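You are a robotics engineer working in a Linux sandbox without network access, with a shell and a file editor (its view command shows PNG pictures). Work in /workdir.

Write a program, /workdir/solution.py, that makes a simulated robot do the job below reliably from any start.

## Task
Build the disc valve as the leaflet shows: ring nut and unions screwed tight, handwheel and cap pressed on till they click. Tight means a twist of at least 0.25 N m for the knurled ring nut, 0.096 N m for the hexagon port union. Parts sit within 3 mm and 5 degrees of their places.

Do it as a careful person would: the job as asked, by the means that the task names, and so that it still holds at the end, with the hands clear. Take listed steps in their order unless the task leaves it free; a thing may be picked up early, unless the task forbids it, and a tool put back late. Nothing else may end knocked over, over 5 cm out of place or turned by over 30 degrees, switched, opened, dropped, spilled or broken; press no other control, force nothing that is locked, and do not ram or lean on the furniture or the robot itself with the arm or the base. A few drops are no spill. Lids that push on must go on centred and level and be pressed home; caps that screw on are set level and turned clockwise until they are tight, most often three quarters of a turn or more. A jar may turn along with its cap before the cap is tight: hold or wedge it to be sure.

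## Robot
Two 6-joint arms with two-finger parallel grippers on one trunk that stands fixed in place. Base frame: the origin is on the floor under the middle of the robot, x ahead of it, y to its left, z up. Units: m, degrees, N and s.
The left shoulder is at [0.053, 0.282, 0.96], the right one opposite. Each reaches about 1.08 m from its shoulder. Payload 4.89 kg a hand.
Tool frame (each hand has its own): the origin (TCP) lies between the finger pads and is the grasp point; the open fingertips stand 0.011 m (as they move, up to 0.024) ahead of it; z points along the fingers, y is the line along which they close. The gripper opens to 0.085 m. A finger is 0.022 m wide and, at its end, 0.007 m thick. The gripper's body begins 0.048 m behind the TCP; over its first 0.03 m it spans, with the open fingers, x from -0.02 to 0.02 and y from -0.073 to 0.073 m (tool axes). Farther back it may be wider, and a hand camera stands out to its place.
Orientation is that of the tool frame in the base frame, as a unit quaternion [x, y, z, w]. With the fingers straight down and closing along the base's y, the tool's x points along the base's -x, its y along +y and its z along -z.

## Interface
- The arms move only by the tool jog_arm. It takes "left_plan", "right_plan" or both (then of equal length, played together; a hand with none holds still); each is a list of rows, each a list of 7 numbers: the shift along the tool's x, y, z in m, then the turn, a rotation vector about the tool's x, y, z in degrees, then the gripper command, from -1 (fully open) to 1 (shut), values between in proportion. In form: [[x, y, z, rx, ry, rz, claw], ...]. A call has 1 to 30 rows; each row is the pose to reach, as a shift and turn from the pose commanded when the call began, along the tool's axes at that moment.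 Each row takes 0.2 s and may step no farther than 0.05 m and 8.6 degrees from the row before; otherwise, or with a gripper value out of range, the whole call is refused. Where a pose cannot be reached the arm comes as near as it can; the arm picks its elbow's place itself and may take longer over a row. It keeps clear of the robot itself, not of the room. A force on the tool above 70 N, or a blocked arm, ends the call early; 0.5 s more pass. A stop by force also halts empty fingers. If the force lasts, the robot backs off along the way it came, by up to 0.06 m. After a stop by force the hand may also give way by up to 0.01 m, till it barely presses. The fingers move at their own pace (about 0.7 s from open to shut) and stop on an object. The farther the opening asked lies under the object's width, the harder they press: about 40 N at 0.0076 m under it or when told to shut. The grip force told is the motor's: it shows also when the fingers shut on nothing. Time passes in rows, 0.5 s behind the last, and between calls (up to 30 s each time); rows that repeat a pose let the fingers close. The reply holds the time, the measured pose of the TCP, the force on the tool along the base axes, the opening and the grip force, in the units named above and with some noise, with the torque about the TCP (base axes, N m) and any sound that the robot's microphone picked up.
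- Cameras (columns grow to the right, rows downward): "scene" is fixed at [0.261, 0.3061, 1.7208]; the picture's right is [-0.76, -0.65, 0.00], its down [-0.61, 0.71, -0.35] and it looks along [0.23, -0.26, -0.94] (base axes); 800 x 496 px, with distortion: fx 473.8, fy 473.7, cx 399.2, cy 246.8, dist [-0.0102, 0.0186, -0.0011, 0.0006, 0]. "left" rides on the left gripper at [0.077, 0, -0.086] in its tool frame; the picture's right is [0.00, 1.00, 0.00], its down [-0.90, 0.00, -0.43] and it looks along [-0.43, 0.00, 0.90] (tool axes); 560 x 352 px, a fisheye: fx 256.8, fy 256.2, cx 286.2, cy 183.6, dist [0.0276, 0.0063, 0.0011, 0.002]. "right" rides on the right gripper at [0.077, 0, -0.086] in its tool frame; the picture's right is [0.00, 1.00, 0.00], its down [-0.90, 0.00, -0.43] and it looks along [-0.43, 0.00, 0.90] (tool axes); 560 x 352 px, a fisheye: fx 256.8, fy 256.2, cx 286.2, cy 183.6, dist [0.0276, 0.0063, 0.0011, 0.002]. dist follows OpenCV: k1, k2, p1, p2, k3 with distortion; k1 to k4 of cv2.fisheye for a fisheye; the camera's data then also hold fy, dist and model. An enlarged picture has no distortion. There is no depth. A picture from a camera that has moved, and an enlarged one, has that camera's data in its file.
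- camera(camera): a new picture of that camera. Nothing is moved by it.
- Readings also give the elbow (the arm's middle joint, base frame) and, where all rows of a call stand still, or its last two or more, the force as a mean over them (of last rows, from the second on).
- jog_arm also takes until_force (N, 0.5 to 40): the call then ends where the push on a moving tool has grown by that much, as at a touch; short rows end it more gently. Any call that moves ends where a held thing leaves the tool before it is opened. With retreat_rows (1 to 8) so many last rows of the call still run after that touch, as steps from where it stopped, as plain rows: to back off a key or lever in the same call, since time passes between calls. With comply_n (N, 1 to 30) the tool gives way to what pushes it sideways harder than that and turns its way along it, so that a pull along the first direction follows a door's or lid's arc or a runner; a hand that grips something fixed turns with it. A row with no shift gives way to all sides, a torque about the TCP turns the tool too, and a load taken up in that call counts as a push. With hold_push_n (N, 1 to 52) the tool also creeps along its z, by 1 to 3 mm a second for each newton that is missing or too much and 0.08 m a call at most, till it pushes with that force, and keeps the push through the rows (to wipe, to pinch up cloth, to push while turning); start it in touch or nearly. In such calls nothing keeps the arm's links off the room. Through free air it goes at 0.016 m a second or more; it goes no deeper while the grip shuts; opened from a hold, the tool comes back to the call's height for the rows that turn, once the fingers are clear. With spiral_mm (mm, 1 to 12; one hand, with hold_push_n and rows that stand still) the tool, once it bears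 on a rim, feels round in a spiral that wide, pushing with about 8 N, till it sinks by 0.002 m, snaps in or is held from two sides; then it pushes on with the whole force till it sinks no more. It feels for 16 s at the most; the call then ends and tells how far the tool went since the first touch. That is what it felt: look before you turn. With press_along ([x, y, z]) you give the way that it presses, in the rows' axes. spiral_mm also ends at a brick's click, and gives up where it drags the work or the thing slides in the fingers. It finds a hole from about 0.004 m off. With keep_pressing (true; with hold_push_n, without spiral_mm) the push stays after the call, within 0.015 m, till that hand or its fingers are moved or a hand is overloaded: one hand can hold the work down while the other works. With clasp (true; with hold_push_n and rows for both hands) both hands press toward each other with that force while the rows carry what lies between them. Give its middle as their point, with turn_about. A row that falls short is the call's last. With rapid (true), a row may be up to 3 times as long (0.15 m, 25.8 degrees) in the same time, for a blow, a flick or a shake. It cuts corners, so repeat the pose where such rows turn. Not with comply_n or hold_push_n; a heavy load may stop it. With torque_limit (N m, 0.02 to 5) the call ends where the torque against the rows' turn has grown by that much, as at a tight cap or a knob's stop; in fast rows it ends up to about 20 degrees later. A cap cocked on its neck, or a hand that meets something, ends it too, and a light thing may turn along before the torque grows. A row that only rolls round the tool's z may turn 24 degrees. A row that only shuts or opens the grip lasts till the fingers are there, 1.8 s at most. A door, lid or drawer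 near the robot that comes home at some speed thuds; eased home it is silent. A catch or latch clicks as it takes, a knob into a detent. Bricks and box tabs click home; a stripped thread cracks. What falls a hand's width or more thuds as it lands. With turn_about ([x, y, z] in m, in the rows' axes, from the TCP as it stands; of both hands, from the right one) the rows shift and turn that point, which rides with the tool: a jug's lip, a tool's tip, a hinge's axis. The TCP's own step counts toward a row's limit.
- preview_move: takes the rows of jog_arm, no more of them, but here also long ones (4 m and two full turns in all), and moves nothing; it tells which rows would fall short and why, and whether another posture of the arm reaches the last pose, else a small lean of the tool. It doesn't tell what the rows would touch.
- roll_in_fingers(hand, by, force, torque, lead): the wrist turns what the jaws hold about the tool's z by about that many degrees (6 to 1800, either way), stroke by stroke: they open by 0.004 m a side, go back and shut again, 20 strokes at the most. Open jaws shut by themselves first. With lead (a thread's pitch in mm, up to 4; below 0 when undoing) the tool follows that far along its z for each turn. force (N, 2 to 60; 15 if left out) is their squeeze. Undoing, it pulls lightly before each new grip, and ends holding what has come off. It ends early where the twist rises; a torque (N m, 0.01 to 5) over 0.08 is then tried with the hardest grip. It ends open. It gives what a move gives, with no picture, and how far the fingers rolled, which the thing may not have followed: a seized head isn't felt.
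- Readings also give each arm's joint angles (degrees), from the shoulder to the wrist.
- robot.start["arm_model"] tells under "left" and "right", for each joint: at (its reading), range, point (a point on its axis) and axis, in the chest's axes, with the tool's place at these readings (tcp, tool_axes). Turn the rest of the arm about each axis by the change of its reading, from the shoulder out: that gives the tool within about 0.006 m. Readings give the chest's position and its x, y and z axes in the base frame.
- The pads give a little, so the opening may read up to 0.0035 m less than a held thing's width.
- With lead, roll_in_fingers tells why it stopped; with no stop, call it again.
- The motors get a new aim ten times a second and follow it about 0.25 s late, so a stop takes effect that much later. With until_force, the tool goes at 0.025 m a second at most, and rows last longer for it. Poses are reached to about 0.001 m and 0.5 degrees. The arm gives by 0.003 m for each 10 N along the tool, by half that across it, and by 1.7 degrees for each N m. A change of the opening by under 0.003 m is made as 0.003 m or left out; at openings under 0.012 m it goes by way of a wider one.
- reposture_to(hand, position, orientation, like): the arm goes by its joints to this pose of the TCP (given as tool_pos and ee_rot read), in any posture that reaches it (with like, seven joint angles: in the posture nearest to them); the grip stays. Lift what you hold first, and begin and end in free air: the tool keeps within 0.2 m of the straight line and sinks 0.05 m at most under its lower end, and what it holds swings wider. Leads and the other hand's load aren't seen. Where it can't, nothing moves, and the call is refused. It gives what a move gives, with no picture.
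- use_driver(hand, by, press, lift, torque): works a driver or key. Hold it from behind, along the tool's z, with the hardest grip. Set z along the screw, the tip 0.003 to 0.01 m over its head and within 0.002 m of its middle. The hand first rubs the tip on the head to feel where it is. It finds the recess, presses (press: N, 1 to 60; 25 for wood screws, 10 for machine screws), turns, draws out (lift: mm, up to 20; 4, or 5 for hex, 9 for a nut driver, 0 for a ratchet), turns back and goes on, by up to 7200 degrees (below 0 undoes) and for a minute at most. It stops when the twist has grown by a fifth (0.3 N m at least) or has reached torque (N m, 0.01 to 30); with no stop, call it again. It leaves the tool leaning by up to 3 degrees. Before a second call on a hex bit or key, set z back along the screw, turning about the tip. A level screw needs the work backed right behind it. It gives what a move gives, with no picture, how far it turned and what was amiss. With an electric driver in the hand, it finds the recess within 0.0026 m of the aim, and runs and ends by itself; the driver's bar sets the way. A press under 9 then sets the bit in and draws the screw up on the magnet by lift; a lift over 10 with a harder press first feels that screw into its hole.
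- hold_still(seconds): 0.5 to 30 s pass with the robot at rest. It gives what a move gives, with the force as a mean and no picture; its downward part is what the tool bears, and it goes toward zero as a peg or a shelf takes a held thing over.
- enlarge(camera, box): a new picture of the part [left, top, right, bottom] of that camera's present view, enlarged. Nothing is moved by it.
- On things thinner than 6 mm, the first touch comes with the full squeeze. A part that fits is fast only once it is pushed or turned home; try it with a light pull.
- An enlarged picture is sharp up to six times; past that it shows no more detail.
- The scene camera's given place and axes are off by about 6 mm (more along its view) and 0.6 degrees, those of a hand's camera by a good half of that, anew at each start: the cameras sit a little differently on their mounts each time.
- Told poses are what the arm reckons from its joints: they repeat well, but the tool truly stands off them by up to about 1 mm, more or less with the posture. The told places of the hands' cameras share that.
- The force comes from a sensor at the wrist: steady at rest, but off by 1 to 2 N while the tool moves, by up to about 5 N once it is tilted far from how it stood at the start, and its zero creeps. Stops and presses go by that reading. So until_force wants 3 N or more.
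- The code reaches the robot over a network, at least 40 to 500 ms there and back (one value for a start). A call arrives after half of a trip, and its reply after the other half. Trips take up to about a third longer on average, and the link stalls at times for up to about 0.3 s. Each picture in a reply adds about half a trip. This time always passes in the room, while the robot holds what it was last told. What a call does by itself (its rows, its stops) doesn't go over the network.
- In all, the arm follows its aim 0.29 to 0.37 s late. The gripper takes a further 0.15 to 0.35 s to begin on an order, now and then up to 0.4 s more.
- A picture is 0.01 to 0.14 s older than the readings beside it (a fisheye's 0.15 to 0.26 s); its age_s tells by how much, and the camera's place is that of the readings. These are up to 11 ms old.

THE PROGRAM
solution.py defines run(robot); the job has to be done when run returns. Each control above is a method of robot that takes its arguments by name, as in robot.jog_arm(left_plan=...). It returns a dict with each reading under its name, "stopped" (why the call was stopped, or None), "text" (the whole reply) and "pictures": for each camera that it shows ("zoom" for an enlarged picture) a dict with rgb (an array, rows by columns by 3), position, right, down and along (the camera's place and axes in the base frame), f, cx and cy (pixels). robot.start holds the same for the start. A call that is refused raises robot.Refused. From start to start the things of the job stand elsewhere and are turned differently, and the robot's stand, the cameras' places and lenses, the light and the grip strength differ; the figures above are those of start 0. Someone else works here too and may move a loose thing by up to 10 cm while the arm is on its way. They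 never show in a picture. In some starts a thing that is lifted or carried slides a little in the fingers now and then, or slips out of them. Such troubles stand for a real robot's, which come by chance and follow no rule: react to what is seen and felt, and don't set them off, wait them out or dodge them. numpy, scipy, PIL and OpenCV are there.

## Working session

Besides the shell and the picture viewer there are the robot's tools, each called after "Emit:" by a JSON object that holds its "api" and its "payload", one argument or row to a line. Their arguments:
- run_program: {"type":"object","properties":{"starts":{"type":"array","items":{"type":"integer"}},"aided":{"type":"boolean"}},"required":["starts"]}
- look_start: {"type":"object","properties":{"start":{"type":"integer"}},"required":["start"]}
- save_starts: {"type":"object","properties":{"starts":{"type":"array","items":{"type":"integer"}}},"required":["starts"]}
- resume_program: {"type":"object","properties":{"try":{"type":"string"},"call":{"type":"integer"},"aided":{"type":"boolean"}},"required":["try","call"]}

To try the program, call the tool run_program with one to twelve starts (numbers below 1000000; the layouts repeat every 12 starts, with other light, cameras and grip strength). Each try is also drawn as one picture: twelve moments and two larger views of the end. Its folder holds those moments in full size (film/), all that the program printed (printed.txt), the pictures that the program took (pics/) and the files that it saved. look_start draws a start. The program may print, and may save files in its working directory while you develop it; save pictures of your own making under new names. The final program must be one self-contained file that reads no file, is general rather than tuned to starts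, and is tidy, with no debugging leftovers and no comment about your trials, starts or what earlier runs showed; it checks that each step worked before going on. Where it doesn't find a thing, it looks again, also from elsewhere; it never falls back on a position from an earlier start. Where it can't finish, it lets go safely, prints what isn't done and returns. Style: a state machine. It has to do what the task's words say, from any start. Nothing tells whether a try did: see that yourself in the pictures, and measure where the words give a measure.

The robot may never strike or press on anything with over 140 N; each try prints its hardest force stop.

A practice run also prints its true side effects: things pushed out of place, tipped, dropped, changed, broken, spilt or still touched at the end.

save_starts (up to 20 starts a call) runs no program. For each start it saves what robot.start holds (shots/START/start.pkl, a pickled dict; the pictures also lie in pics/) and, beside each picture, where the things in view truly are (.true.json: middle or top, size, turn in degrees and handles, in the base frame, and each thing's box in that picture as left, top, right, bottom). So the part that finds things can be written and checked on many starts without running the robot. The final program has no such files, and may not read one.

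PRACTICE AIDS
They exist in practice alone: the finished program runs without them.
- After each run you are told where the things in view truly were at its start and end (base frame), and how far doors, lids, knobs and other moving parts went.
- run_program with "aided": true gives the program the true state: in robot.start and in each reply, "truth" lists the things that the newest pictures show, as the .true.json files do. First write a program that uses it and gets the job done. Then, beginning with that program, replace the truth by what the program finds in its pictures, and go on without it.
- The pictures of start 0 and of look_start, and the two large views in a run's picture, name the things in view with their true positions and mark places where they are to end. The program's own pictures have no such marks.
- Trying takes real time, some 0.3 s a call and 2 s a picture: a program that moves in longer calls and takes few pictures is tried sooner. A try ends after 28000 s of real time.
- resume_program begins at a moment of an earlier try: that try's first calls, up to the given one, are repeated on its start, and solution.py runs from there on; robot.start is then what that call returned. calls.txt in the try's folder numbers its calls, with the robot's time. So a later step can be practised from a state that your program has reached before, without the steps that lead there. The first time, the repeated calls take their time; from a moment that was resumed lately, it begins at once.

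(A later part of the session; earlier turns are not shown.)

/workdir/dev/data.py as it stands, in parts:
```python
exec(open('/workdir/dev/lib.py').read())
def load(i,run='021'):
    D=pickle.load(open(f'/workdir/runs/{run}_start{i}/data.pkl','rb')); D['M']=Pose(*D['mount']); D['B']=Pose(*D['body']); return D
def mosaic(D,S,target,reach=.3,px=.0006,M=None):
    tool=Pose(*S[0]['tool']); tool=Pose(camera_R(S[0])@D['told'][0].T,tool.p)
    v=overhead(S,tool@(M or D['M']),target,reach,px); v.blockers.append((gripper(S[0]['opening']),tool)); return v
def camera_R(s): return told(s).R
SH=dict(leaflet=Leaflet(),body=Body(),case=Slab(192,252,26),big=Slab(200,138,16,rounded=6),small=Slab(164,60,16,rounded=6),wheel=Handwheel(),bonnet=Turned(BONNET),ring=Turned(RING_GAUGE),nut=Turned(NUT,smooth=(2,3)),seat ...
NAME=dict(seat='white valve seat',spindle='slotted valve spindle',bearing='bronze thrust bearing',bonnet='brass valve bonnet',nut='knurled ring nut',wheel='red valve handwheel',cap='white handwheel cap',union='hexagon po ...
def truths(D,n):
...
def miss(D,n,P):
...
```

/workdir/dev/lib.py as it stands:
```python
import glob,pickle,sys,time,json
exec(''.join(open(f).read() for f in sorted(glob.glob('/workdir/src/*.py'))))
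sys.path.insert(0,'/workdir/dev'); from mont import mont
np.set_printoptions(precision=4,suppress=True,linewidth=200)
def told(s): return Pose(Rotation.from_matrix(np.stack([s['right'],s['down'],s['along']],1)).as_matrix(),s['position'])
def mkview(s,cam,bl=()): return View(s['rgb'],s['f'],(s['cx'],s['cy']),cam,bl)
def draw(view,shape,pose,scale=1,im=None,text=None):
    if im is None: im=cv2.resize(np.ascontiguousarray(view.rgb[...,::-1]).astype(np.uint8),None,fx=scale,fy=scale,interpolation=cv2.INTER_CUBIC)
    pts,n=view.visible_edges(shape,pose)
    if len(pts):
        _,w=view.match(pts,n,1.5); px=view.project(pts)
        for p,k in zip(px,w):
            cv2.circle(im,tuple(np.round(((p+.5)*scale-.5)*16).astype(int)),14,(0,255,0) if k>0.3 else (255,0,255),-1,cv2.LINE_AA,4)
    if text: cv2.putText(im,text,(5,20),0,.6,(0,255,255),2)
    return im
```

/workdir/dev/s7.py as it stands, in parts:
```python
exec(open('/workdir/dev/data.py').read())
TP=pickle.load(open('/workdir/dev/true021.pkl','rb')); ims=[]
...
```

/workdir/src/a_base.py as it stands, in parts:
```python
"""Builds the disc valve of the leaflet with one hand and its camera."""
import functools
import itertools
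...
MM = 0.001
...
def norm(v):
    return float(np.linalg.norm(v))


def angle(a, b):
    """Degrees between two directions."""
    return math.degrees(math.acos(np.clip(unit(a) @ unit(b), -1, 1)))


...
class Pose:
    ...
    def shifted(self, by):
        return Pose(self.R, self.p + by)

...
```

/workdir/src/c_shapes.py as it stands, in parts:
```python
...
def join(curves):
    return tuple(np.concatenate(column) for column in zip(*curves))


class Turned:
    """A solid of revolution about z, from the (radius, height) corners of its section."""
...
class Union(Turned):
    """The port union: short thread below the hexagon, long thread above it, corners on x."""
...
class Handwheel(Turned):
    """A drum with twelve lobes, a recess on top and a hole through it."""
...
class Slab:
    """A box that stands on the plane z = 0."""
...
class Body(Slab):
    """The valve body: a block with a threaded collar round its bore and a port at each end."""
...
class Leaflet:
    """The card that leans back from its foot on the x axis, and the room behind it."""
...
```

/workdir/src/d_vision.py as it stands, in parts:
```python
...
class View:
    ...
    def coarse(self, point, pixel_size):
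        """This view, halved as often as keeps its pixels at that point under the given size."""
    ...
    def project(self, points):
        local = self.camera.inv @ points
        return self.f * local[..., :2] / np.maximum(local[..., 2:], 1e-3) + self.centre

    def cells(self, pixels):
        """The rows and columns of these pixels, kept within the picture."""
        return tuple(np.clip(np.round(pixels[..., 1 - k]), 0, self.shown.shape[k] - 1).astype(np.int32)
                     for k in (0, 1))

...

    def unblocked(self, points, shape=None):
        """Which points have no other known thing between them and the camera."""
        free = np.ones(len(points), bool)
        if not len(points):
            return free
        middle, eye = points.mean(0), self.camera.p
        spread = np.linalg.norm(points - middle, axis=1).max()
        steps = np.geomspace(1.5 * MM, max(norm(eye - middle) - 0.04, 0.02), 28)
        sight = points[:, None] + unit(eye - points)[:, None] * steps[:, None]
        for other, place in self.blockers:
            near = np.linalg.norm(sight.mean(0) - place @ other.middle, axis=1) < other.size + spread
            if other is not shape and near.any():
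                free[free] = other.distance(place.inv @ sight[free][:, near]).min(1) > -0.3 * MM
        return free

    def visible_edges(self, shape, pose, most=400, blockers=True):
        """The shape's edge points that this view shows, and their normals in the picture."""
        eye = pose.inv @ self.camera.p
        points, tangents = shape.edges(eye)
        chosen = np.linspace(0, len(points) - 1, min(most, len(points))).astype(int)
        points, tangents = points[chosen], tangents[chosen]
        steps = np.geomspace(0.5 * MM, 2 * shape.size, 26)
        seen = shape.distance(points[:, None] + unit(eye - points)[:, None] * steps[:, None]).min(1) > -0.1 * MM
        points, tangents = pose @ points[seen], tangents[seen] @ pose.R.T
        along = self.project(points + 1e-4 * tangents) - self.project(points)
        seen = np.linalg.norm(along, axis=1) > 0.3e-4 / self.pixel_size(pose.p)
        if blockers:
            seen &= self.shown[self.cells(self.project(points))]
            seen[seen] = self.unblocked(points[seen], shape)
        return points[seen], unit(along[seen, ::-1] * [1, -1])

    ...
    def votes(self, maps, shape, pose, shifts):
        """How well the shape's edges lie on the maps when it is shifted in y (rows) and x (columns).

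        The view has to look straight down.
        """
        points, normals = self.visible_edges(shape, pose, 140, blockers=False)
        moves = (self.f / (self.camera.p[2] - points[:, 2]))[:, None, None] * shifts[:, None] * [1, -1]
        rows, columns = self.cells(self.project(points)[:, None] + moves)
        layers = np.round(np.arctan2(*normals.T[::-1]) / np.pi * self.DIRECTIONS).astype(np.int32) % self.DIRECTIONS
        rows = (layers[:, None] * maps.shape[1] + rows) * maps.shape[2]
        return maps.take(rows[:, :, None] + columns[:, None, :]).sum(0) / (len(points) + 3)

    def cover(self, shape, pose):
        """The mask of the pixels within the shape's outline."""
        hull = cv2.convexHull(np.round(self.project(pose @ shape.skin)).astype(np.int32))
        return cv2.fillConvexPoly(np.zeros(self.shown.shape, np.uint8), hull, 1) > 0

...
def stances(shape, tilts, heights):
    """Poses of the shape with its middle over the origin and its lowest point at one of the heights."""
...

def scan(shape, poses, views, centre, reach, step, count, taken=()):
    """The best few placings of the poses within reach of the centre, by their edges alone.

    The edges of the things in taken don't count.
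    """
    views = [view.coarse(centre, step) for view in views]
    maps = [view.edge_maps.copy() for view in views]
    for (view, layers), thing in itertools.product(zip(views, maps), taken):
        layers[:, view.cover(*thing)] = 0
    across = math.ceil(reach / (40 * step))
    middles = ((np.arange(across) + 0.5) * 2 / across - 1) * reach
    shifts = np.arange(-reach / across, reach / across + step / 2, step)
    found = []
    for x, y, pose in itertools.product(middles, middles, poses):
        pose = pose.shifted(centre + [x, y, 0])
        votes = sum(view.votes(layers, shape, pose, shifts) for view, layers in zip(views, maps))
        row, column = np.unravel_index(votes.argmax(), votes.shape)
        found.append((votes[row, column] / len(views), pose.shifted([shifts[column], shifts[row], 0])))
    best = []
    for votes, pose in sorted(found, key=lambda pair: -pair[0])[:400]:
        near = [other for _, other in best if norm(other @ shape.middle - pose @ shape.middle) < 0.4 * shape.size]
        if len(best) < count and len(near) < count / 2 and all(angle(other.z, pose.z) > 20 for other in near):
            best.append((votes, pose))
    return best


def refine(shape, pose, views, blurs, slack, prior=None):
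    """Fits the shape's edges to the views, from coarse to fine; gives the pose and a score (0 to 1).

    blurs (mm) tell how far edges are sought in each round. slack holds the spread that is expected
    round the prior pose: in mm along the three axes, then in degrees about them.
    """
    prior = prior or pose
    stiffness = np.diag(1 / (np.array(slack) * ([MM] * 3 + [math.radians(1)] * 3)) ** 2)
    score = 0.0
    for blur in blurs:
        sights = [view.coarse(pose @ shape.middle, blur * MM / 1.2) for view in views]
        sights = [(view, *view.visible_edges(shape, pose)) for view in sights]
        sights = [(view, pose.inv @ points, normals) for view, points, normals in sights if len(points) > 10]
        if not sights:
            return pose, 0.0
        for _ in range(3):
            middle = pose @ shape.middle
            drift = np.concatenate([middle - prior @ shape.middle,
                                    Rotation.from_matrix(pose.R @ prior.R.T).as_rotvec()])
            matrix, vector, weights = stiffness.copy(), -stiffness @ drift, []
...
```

View /tmp/m.png

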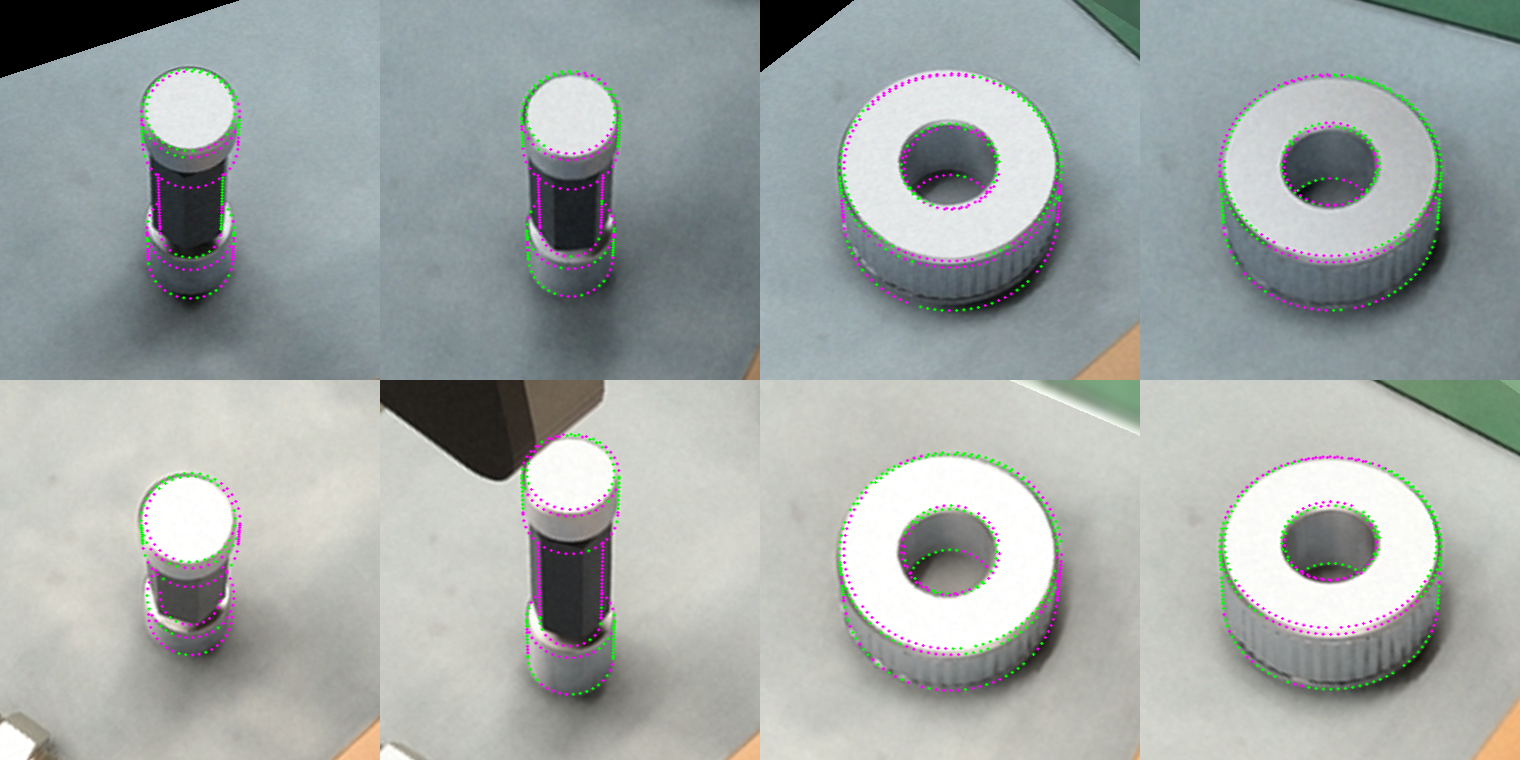

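```bash
cd /workdir; cat > src/e_parts.py <<'E'


# ---------------------------------------------------------------- the kit

@dataclasses.dataclass(frozen=True, eq=False)
class Kind:
    """A sort of thing on the bench. Lengths are in mm.

    tint tells from a pixel's lightness, warmth and greenness, each compared with the black kit
    boards, whether it may belong to such a thing. sure is the least score that counts as seen.
    """

    name: str
    shape: object
    tint: object = None
    sure: float = 0.4
    lying: float = 90.0  # the tilt at which it lies on its side
    holds: tuple = ()  # (width, heights for the fingertips above its foot), the best first
    bands: tuple = ()  # (width, height) of the places where it can be pinched from the side
    entry: float = 0.0  # its foot's height above the bench where it meets the valve,
    let_go: float = 0.0  # where the fingers have to leave it,
    home: float = 0.0  # and where it belongs
    pitch: float = 0.0  # of its thread
    press: tuple = ()  # the opening of the fingers that push it home, and their force in N


def white(light, warm, green):
    return (light > 0.5) & (abs(green) < 0.08)


def nickel(light, warm, green):
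    return (abs(green) < 0.09) & ((light > 0.65) | (light + 3 * warm > 0.15))


LEAFLET = Kind("leaflet", Leaflet(), sure=0.33)
BODY = Kind("valve body", Body())
CASE = Kind("gauge case", Slab(192, 252, 26), sure=0.5)
LARGE_BOARD = Kind("large board", Slab(200, 138, 16, rounded=6), sure=0.48)
SMALL_BOARD = Kind("small board", Slab(164, 60, 16, rounded=6), sure=0.48)
RING_GAUGE = Kind("ring gauge", Turned([(10, 0), (24, 0), (24, 21), (23, 22), (10.6, 22), (10, 21.4)]), white)
PLUG_GAUGE = Kind("plug gauge", Turned([(0, 0), (10, 0), (10, 23), (8.5, 24), (8.5, 70), (10, 70), (10, 79),
                                        (9, 80), (0, 80)]), sure=0.33)
SEAT = Kind("seat", Turned([(6, 0), (17, 0), (18, 1), (18, 9), (17, 10), (6, 10), (5.2, 9.2), (5.2, 0.8)]),
            white, holds=((36, 4.5),), bands=((36, 5),), entry=38, let_go=34.3, home=16, press=(0, 8))
SPINDLE = Kind("spindle", Turned([(0, 0), (4, 0), (5, 1), (5, 8), (17.4, 8), (18, 8.6), (18, 11.4), (17.4, 12),
                                  (6, 12), (6, 53.1), (5.1, 54), (4.5, 54), (4.5, 65), (3.5, 66), (0, 66)]),
               lambda light, warm, green: (light > 0.12) & (abs(green) < 0.08), sure=0.38, lying=106,
               holds=((12, 40),), bands=((12, 30), (12, 44)), entry=38, let_go=18, home=18, press=(0, 8))
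BEARING = Kind("bearing", Turned([(7.2, 0), (12.6, 0), (13, 0.4), (13, 1.6), (12.6, 2), (8.5, 2), (8.5, 13.2),
                                  (7.7, 14), (6.7, 14), (6.2, 13.5), (6.2, 1)]),
               lambda light, warm, green: (warm > 0.12) & (abs(green) < 0.12), sure=0.35, lying=112,
               holds=((17, 4),), bands=((26, 1), (17, 10)), entry=84, let_go=35, home=30)
BONNET = Kind("bonnet", Turned([(9.7, 0), (17, 0), (18, 1), (18, 5), (20.1, 5), (20.5, 5.4), (20.5, 8.6),
                                (20.1, 9), (12, 9), (12, 28.2), (11.2, 29), (6.75, 29), (6.25, 28.5), (6.25, 13),
                                (8.7, 13), (8.7, 1)]),
              lambda light, warm, green: (green > 0.07) & (warm > 0.05), lying=114,
              holds=((24, 12),), bands=((24, 22), (41, 7)), entry=84, let_go=33, home=33, press=(15, 10))
NUT = Kind("ring nut", Turned([(23.9, 0), (26.15, 0), (26.8, 0.8), (26.8, 13.4), (26.15, 14.2), (14.15, 14.2),
                               (13.35, 13.4), (13.35, 10), (23.1, 10), (23.1, 0.8)], smooth=(2, 3)),
           nickel, holds=((53.6, 3),), bands=((53.6, 7),), entry=84, let_go=37.5, home=33, pitch=1.5)
UNION = Kind("port union", Union(), nickel, sure=0.27,
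             holds=((12.6, 19),), bands=((19.6, 12),), entry=24, let_go=22.4, home=17, pitch=1.337)
HANDWHEEL = Kind("handwheel", Handwheel(), lambda light, warm, green: green < -0.17,
                 holds=((42.5, 6),), bands=((43, 9.5),), entry=84, let_go=73.2, home=72, press=(28, 33))
CAP = Kind("cap", Turned([(0, 0), (9.2, 0), (10, 0.8), (10, 5.8), (12, 5.8), (12, 13.9), (11, 15.1), (0, 15.1)]),
           white, holds=((24, 7),), bands=((24, 10),), entry=91, let_go=86.5, home=85, press=(6, 17))

FIXTURES = (LEAFLET, BODY, CASE, LARGE_BOARD, SMALL_BOARD)
SMALL_THINGS = (HANDWHEEL, BONNET, RING_GAUGE, NUT, SEAT, SPINDLE, BEARING, PLUG_GAUGE, CAP, UNION, UNION)
STEPS = ((SEAT, 0), (SPINDLE, 0), (BEARING, 0), (BONNET, 0), (NUT, 0),
         (UNION, -Body.PORT), (UNION, Body.PORT), (HANDWHEEL, 0), (CAP, 0))
E
sed -i 's/^import functools/import dataclasses\nimport functools/' src/a_base.py
python3 - <<'E'
p='/workdir/src/d_vision.py'; s=open(p).read()
a=s.index('def scan('); b=s.index('def refine(')
s=s[:a]+'''def scan(shape, poses, views, gates, centre, reach, step, count):
    """The best few placings of the poses within reach of the centre, by the edges inside the gates."""
    views = [view.coarse(centre, step) for view in views]
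    gates = [cv2.resize(np.float32(gate), view.shown.shape[::-1], interpolation=cv2.INTER_AREA)
             for view, gate in zip(views, gates)]
    maps = [view.edge_maps * gate for view, gate in zip(views, gates)]
    across = math.ceil(reach / (40 * step))
    middles = ((np.arange(across) + 0.5) * 2 / across - 1) * reach
    shifts = np.arange(-reach / across, reach / across + step / 2, step)
    patch = np.stack(np.meshgrid(shifts, shifts, [0.015]), -1).reshape(-1, 3)
    found = []
    for x, y in itertools.product(middles, middles):
        here = centre + [x, y, 0]
        if not any(gate[view.cells(view.project(here + patch))].any() for view, gate in zip(views, gates)):
            continue
        for pose in poses:
            votes = sum(view.votes(layers, shape, pose.shifted(here), shifts) for view, layers in zip(views, maps))
            row, column = np.unravel_index(votes.argmax(), votes.shape)
            found.append((votes[row, column], pose.shifted(here + [shifts[column], shifts[row], 0])))
    best = []
    for _, pose in sorted(found, key=lambda pair: -pair[0])[:400]:
        near = [other for other in best if norm(other @ shape.middle - pose @ shape.middle) < 0.4 * shape.size]
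        if len(best) < count and len(near) < count / 2 and all(angle(other.z, pose.z) > 20 for other in near):
            best.append(pose)
    return best


'''+s[b:]
open(p,'w').write(s)
E
cat > src/g_bench.py <<'E'


# ---------------------------------------------------------------- what stands on the bench

class Thing:
    """One thing of a kind. Its pose is None while it is lost or held."""

    def __init__(self, kind):
        self.kind, self.shape = kind, kind.shape
        self.pose, self.score = None, 0.0

    @property
    def middle(self):
        return self.pose @ self.shape.middle


class Bench:
    """The things that the camera has found, and the search for them."""

    def __init__(self, body):
        self.loose = [Thing(kind) for kind in FIXTURES + SMALL_THINGS]
        self.body = self.loose[FIXTURES.index(BODY)]
        self.body.pose = body
        self.top = body.p[2]
        self.fitted = []
        self.decoys = []

    def solids(self, *but):
        """The shape and pose of everything that is known, the parts on the valve included."""
        found = [(t.shape, t.pose) for t in self.loose if t.pose and t not in but]
        if self.body.pose:
            found += [(t.shape, self.body.pose @ t.pose) for t in self.fitted if t not in but]
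        return found

    def tints(self, view):
        """Lightness, warmth and greenness of each pixel; None where no board shows to compare with."""
        boards = [view.cover(t.shape, t.pose) for t in self.loose if t.pose and t.kind in (LARGE_BOARD, SMALL_BOARD)]
        black = np.any(boards, axis=0) & view.shown
        if black.sum() < 3000:
            return None
        tones = np.log(cv2.medianBlur(np.uint8(np.minimum(view.rgb / 2, 255)), 7) + np.float32(2))
        red, green, blue = np.moveaxis(tones, 2, 0)
        tints = [(red + green + blue) / 3, red - blue, green - (red + blue) / 2]
        return [tint - np.median(tint[black]) for tint in tints]

    def take_stock(self, views, centre, reach, wanted=()):
        """Follows the known things in the views and seeks the lost ones, the wanted kinds in any pose."""
        ground = np.array([*centre[:2], self.top])
        for group in (FIXTURES, SMALL_THINGS):
            tints = [self.tints(view) for view in views]
            things = [t for t in self.loose if t.kind in group]
            for thing in things:
                if thing.pose and np.abs(thing.middle - ground)[:2].max() < reach:
                    self.settle_on(thing, [thing.pose], views, tints)
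            for thing in things:
                if not thing.pose:
                    self.seek(thing, views, tints, ground, reach, anyhow=False)
        for thing in things:
            if not thing.pose and thing.kind in wanted:
                self.seek(thing, views, tints, ground, reach, anyhow=True)

    def seek(self, thing, views, tints, ground, reach, anyhow):
        kind = thing.kind
        if kind in FIXTURES:
            poses, step = stances(kind.shape, (0,), [0]), 2.5 * MM
        elif anyhow:
            poses, step = stances(kind.shape, np.linspace(0, 180, 15), [6 * MM, 28 * MM]), 1.5 * MM
        else:
            poses, step = stances(kind.shape, (90,) if kind is UNION else (0,), [2 * MM, 14 * MM]), 1.5 * MM
        under = (CASE, LARGE_BOARD, SMALL_BOARD, BODY) if anyhow else (LARGE_BOARD, SMALL_BOARD)
        known = self.solids(*[t for t in self.loose if t.kind in under and kind not in FIXTURES]) + self.decoys
        gates = []
        for view, tint in zip(views, tints):
            gate = kind.tint(*tint) & view.shown if kind.tint and tint else view.shown
            gate = cv2.dilate(np.uint8(gate), np.ones((11, 11))) > 0
            for shape, pose in known:
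                gate &= ~view.cover(shape, pose)
            gates.append(gate)
        self.settle_on(thing, scan(kind.shape, poses, views, gates, ground, reach, step, 8), views, tints)

    def settle_on(self, thing, guesses, views, tints):
        """Gives the thing the guess that fits best once refined, or no pose if none fits."""
        kind, shape = thing.kind, thing.shape
        slack = [5, 5, 0.5, 0.1, 0.1, 3] if kind in FIXTURES else [3, 3, 8, 10, 10, 10]
        others, thing.pose, thing.score = self.solids(thing), None, 0.0
        fits = []
        for guess in guesses:
            pose, score = refine(shape, guess, views, [2.5, 1.5, 1, 0.6], slack, others)
            shares = [kind.tint(*(t[mask] for t in tint)).mean() for view, tint in zip(views, tints)
                      if kind.tint and tint and (mask := view.cover(shape, pose) & view.shown).any()]
            foot = (pose @ shape.skin)[:, 2].min() - self.top
            if -4 * MM < foot < 90 * MM:
                fits.append((score * min(1, max(shares, default=1) / 0.4), pose))
        self.log = sorted(fits, key=lambda fit: -fit[0])
        score, pose = max(fits, key=lambda fit: fit[0], default=(0, None))
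        if score > kind.sure:
            thing.pose, thing.score = pose, score
E
python3 - <<'E'
p='/workdir/src/d_vision.py'; s=open(p).read()
s=s.replace("def unblocked(self, points, shape=None):\n        \"\"\"Which points have no other known thing between them and the camera.\"\"\"","def unblocked(self, points, others):\n        \"\"\"Which points have neither the hand nor one of the others between them and the camera.\"\"\"")
s=s.replace("for other, place in self.blockers:","for other, place in [*self.blockers, *others]:").replace("if other is not shape and near.any():","if near.any():")
s=s.replace("def visible_edges(self, shape, pose, most=400, blockers=True):","def visible_edges(self, shape, pose, others, most=400):")
s=s.replace("        if blockers:\n","        if others is not None:\n").replace("self.unblocked(points[seen], shape)","self.unblocked(points[seen], others)")
s=s.replace("self.visible_edges(shape, pose, 140, blockers=False)","self.visible_edges(shape, pose, None, 140)")
s=s.replace("def refine(shape, pose, views, blurs, slack, prior=None):","def refine(shape, pose, views, blurs, slack, others=()):").replace("    prior = prior or pose\n","    prior = pose\n").replace("view.visible_edges(shape, pose))","view.visible_edges(shape, pose, others))")
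open(p,'w').write(s)
p='/workdir/dev/lib.py'; s=open(p).read(); s=s.replace("view.visible_edges(shape,pose)","view.visible_edges(shape,pose,())"); open(p,'w').write(s)
p='/workdir/dev/data.py'; s=open(p).read()
a=s.index('SH=dict('); b=s.index('NAME=dict(')
s=s[:a]+"KD=dict(leaflet=LEAFLET,body=BODY,case=CASE,big=LARGE_BOARD,small=SMALL_BOARD,wheel=HANDWHEEL,bonnet=BONNET,ring=RING_GAUGE,nut=NUT,seat=SEAT,spindle=SPINDLE,bearing=BEARING,plug=PLUG_GAUGE,union=UNION,cap=CAP)\nSH={n:k.shape for n,k in KD.items()}; KN={k:n for n,k in KD.items()}\n"+s[b:]
open(p,'w').write(s)
E
cat > dev/s8.py <<'E'
exec(open('/workdir/dev/data.py').read())
orig=Bench.settle_on
def spy(self,thing,*a):
    orig(self,thing,*a); n=KN[thing.kind]; L=[(s,miss(D,n,p)) for s,p in self.log]
    tr=[s for s,m in L if m[0]<6]; fa=[s for s,m in L if m[0]>=6]
    ok='ok' if thing.pose and miss(D,n,thing.pose)[0]<4 and min(abs(miss(D,n,thing.pose)[1]),abs(180-abs(miss(D,n,thing.pose)[1])))<6 else ('MISS' if not thing.pose else 'BAD%.0f/%.0f'%miss(D,n,thing.pose))
    out.append(f'{n[:4]} {max(tr,default=0):.2f}/{max(fa,default=0):.2f}'+('' if ok=='ok' else ' '+ok))
Bench.settle_on=spy
for i in map(int,sys.argv[1].split(',')):
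    D=load(i); K=np.array([*D['K'][:2],D['B'].p[2]]); V=[mosaic(D,S[1:],K) for S in D['survey']]; out=[]; t0=time.time()
    b=Bench(D['B']); b.take_stock(V,K,.27,[k for k,_ in STEPS]); print(i,f'{time.time()-t0:.0f}s',', '.join(out),flush=True)
E
export OMP_NUM_THREADS=1 OPENBLAS_NUM_THREADS=1; (python3 dev/s8.py 0,1,2,3,4,5 > /tmp/a.txt 2>&1 &  python3 dev/s8.py 6,7,8,9,10,11 > /tmp/b.txt 2>&1; wait); cat /tmp/a.txt /tmp/b.txt
```

```text
Traceback (most recent call last):
  File "/workdir/dev/s8.py", line 11, in <module>
    b=Bench(D['B']); b.take_stock(V,K,.27,[k for k,_ in STEPS]); print(i,f'{time.time()-t0:.0f}s',', '.join(out),flush=True)
                     ~~~~~~~~~~~~^^^^^^^^^^^^^^^^^^^^^^^^^^^^^^
  File "<string>", line 913, in take_stock
  File "<string>", line 920, in seek
  File "<string>", line 603, in stances
ValueError: The truth value of an array with more than one element is ambiguous. Use a.any() or a.all()
Traceback (most recent call last):
  File "/workdir/dev/s8.py", line 11, in <module>
    b=Bench(D['B']); b.take_stock(V,K,.27,[k for k,_ in STEPS]); print(i,f'{time.time()-t0:.0f}s',', '.join(out),flush=True)
                     ~~~~~~~~~~~~^^^^^^^^^^^^^^^^^^^^^^^^^^^^^^
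  File "<string>", line 913, in take_stock
  File "<string>", line 920, in seek
  File "<string>", line 603, in stances
ValueError: The truth value of an array with more than one element is ambiguous. Use a.any() or a.all()
```

```bash
cd /workdir; ls -la . src dev; wc -l src/*.py
```

```text
.:
total 72
drwxr-xr-x  8 agent agent  4096 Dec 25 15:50 .
drwxr-xr-x 22 root  root   4096 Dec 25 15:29 ..
drwxr-xr-x  2 agent agent  4096 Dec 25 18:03 dev
drwxr-xr-x  2 agent agent  4096 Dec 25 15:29 pics
drwxr-xr-x 32 agent agent  4096 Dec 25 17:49 runs
drwxr-xr-x 24 agent agent  4096 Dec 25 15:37 shots
-rw-r--r--  1 agent agent 35262 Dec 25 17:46 solution.py
drwxr-xr-x  2 agent agent  4096 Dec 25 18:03 src
drwxr-xr-x  3 agent agent  4096 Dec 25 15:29 start0

dev:
total 13216
drwxr-xr-x 2 agent agent    4096 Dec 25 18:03 .
drwxr-xr-x 8 agent agent    4096 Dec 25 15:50 ..
-rw-r--r-- 1 agent agent 1700542 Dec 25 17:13 a.png
-rw-r--r-- 1 agent agent 1061911 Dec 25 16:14 b.png
-rw-r--r-- 1 agent agent 1457902 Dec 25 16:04 c.png
-rw-r--r-- 1 agent agent    1589 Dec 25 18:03 data.py
-rw-r--r-- 1 agent agent     860 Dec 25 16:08 dims1.pkl
-rw-r--r-- 1 agent agent    1143 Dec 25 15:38 e1.py
-rw-r--r-- 1 agent agent    2033 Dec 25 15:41 e2.py
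-rw-r--r-- 1 agent agent    3330 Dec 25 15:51 e3.py
-rw-r--r-- 1 agent agent     283 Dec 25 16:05 g1.py
-rw-r--r-- 1 agent agent     742 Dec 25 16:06 g2.py
-rw-r--r-- 1 agent agent     732 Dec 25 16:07 g3.py
-rw-r--r-- 1 agent agent     709 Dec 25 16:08 g4.py
-rw-r--r-- 1 agent agent    1400 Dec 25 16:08 g5.py
-rw-r--r-- 1 agent agent    2021 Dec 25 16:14 g6.py
-rw-r--r-- 1 agent agent    2504 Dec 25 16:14 g7.py
-rw-r--r-- 1 agent agent    1011 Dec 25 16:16 g8.py
-rw-r--r-- 1 agent agent    7160 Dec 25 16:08 geo.py
-rw-r--r-- 1 agent agent    2905 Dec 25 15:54 h0.py
-rw-r--r-- 1 agent agent     980 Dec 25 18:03 lib.py
-rw-r--r-- 1 agent agent    2940 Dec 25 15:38 lib0.py
-rw-r--r-- 1 agent agent 2214386 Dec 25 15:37 m0.png
-rw-r--r-- 1 agent agent 2240078 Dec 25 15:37 m1.png
-rw-r--r-- 1 agent agent 2237161 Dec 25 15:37 m2.png
-rwxr-xr-x 1 agent agent      71 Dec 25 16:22 mk.sh
-rw-r--r-- 1 agent agent     739 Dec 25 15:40 mont.py
-rw-r--r-- 1 agent agent     278 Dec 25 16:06 mount0.pkl
-rw-r--r-- 1 agent agent     312 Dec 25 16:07 mount1.pkl
-rw-r--r-- 1 agent agent    3964 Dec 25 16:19 old_vision.py
-rw-r--r-- 1 agent agent    1404 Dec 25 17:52 s1.py
-rw-r--r-- 1 agent agent    1097 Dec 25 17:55 s2.py
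-rw-r--r-- 1 agent agent    1114 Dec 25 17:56 s3.py
-rw-r--r-- 1 agent agent     638 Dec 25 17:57 s4.py
-rw-r--r-- 1 agent agent    1161 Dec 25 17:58 s5.py
-rw-r--r-- 1 agent agent    1247 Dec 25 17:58 s6.py
-rw-r--r-- 1 agent agent     850 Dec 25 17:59 s7.py
-rw-r--r-- 1 agent agent     855 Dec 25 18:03 s8.py
-rw-r--r-- 1 agent agent    1029 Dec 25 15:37 summ.py
-rw-r--r-- 1 agent agent     540 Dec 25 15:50 t1.py
-rw-r--r-- 1 agent agent     985 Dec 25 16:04 t2.py
-rw-r--r-- 1 agent agent     236 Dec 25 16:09 t3.py
-rw-r--r-- 1 agent agent    2311 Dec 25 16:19 t4.py
-rw-r--r-- 1 agent agent    1391 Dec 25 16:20 t5.py
-rw-r--r-- 1 agent agent   33880 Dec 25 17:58 true021.pkl
-rw-r--r-- 1 agent agent     278 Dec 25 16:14 union0.pkl
-rw-r--r-- 1 agent agent     312 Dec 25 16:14 union1.pkl
-rw-r--r-- 1 agent agent    5866 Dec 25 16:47 x0.py
-rw-r--r-- 1 agent agent     795 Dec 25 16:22 x1.py
-rw-r--r-- 1 agent agent    1844 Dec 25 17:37 x2.py
-rw-r--r-- 1 agent agent    3574 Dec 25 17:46 x3.py
-rw-r--r-- 1 agent agent 2380727 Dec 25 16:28 xstate.pkl

src:
total 72
drwxr-xr-x 2 agent agent  4096 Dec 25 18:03 .
drwxr-xr-x 8 agent agent  4096 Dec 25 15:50 ..
-rw-r--r-- 1 agent agent  3651 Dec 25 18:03 a_base.py
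-rw-r--r-- 1 agent agent  4475 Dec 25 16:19 b_kin.py
-rw-r--r-- 1 agent agent 11899 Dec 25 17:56 c_shapes.py
-rw-r--r-- 1 agent agent 13744 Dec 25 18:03 d_vision.py
-rw-r--r-- 1 agent agent  4500 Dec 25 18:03 e_parts.py
-rw-r--r-- 1 agent agent  4364 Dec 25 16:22 f_hand.py
-rw-r--r-- 1 agent agent  4800 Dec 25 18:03 g_bench.py
  112 src/a_base.py
   78 src/b_kin.py
  255 src/c_shapes.py
  246 src/d_vision.py
   71 src/e_parts.py
   91 src/f_hand.py
   97 src/g_bench.py
  950 total
```

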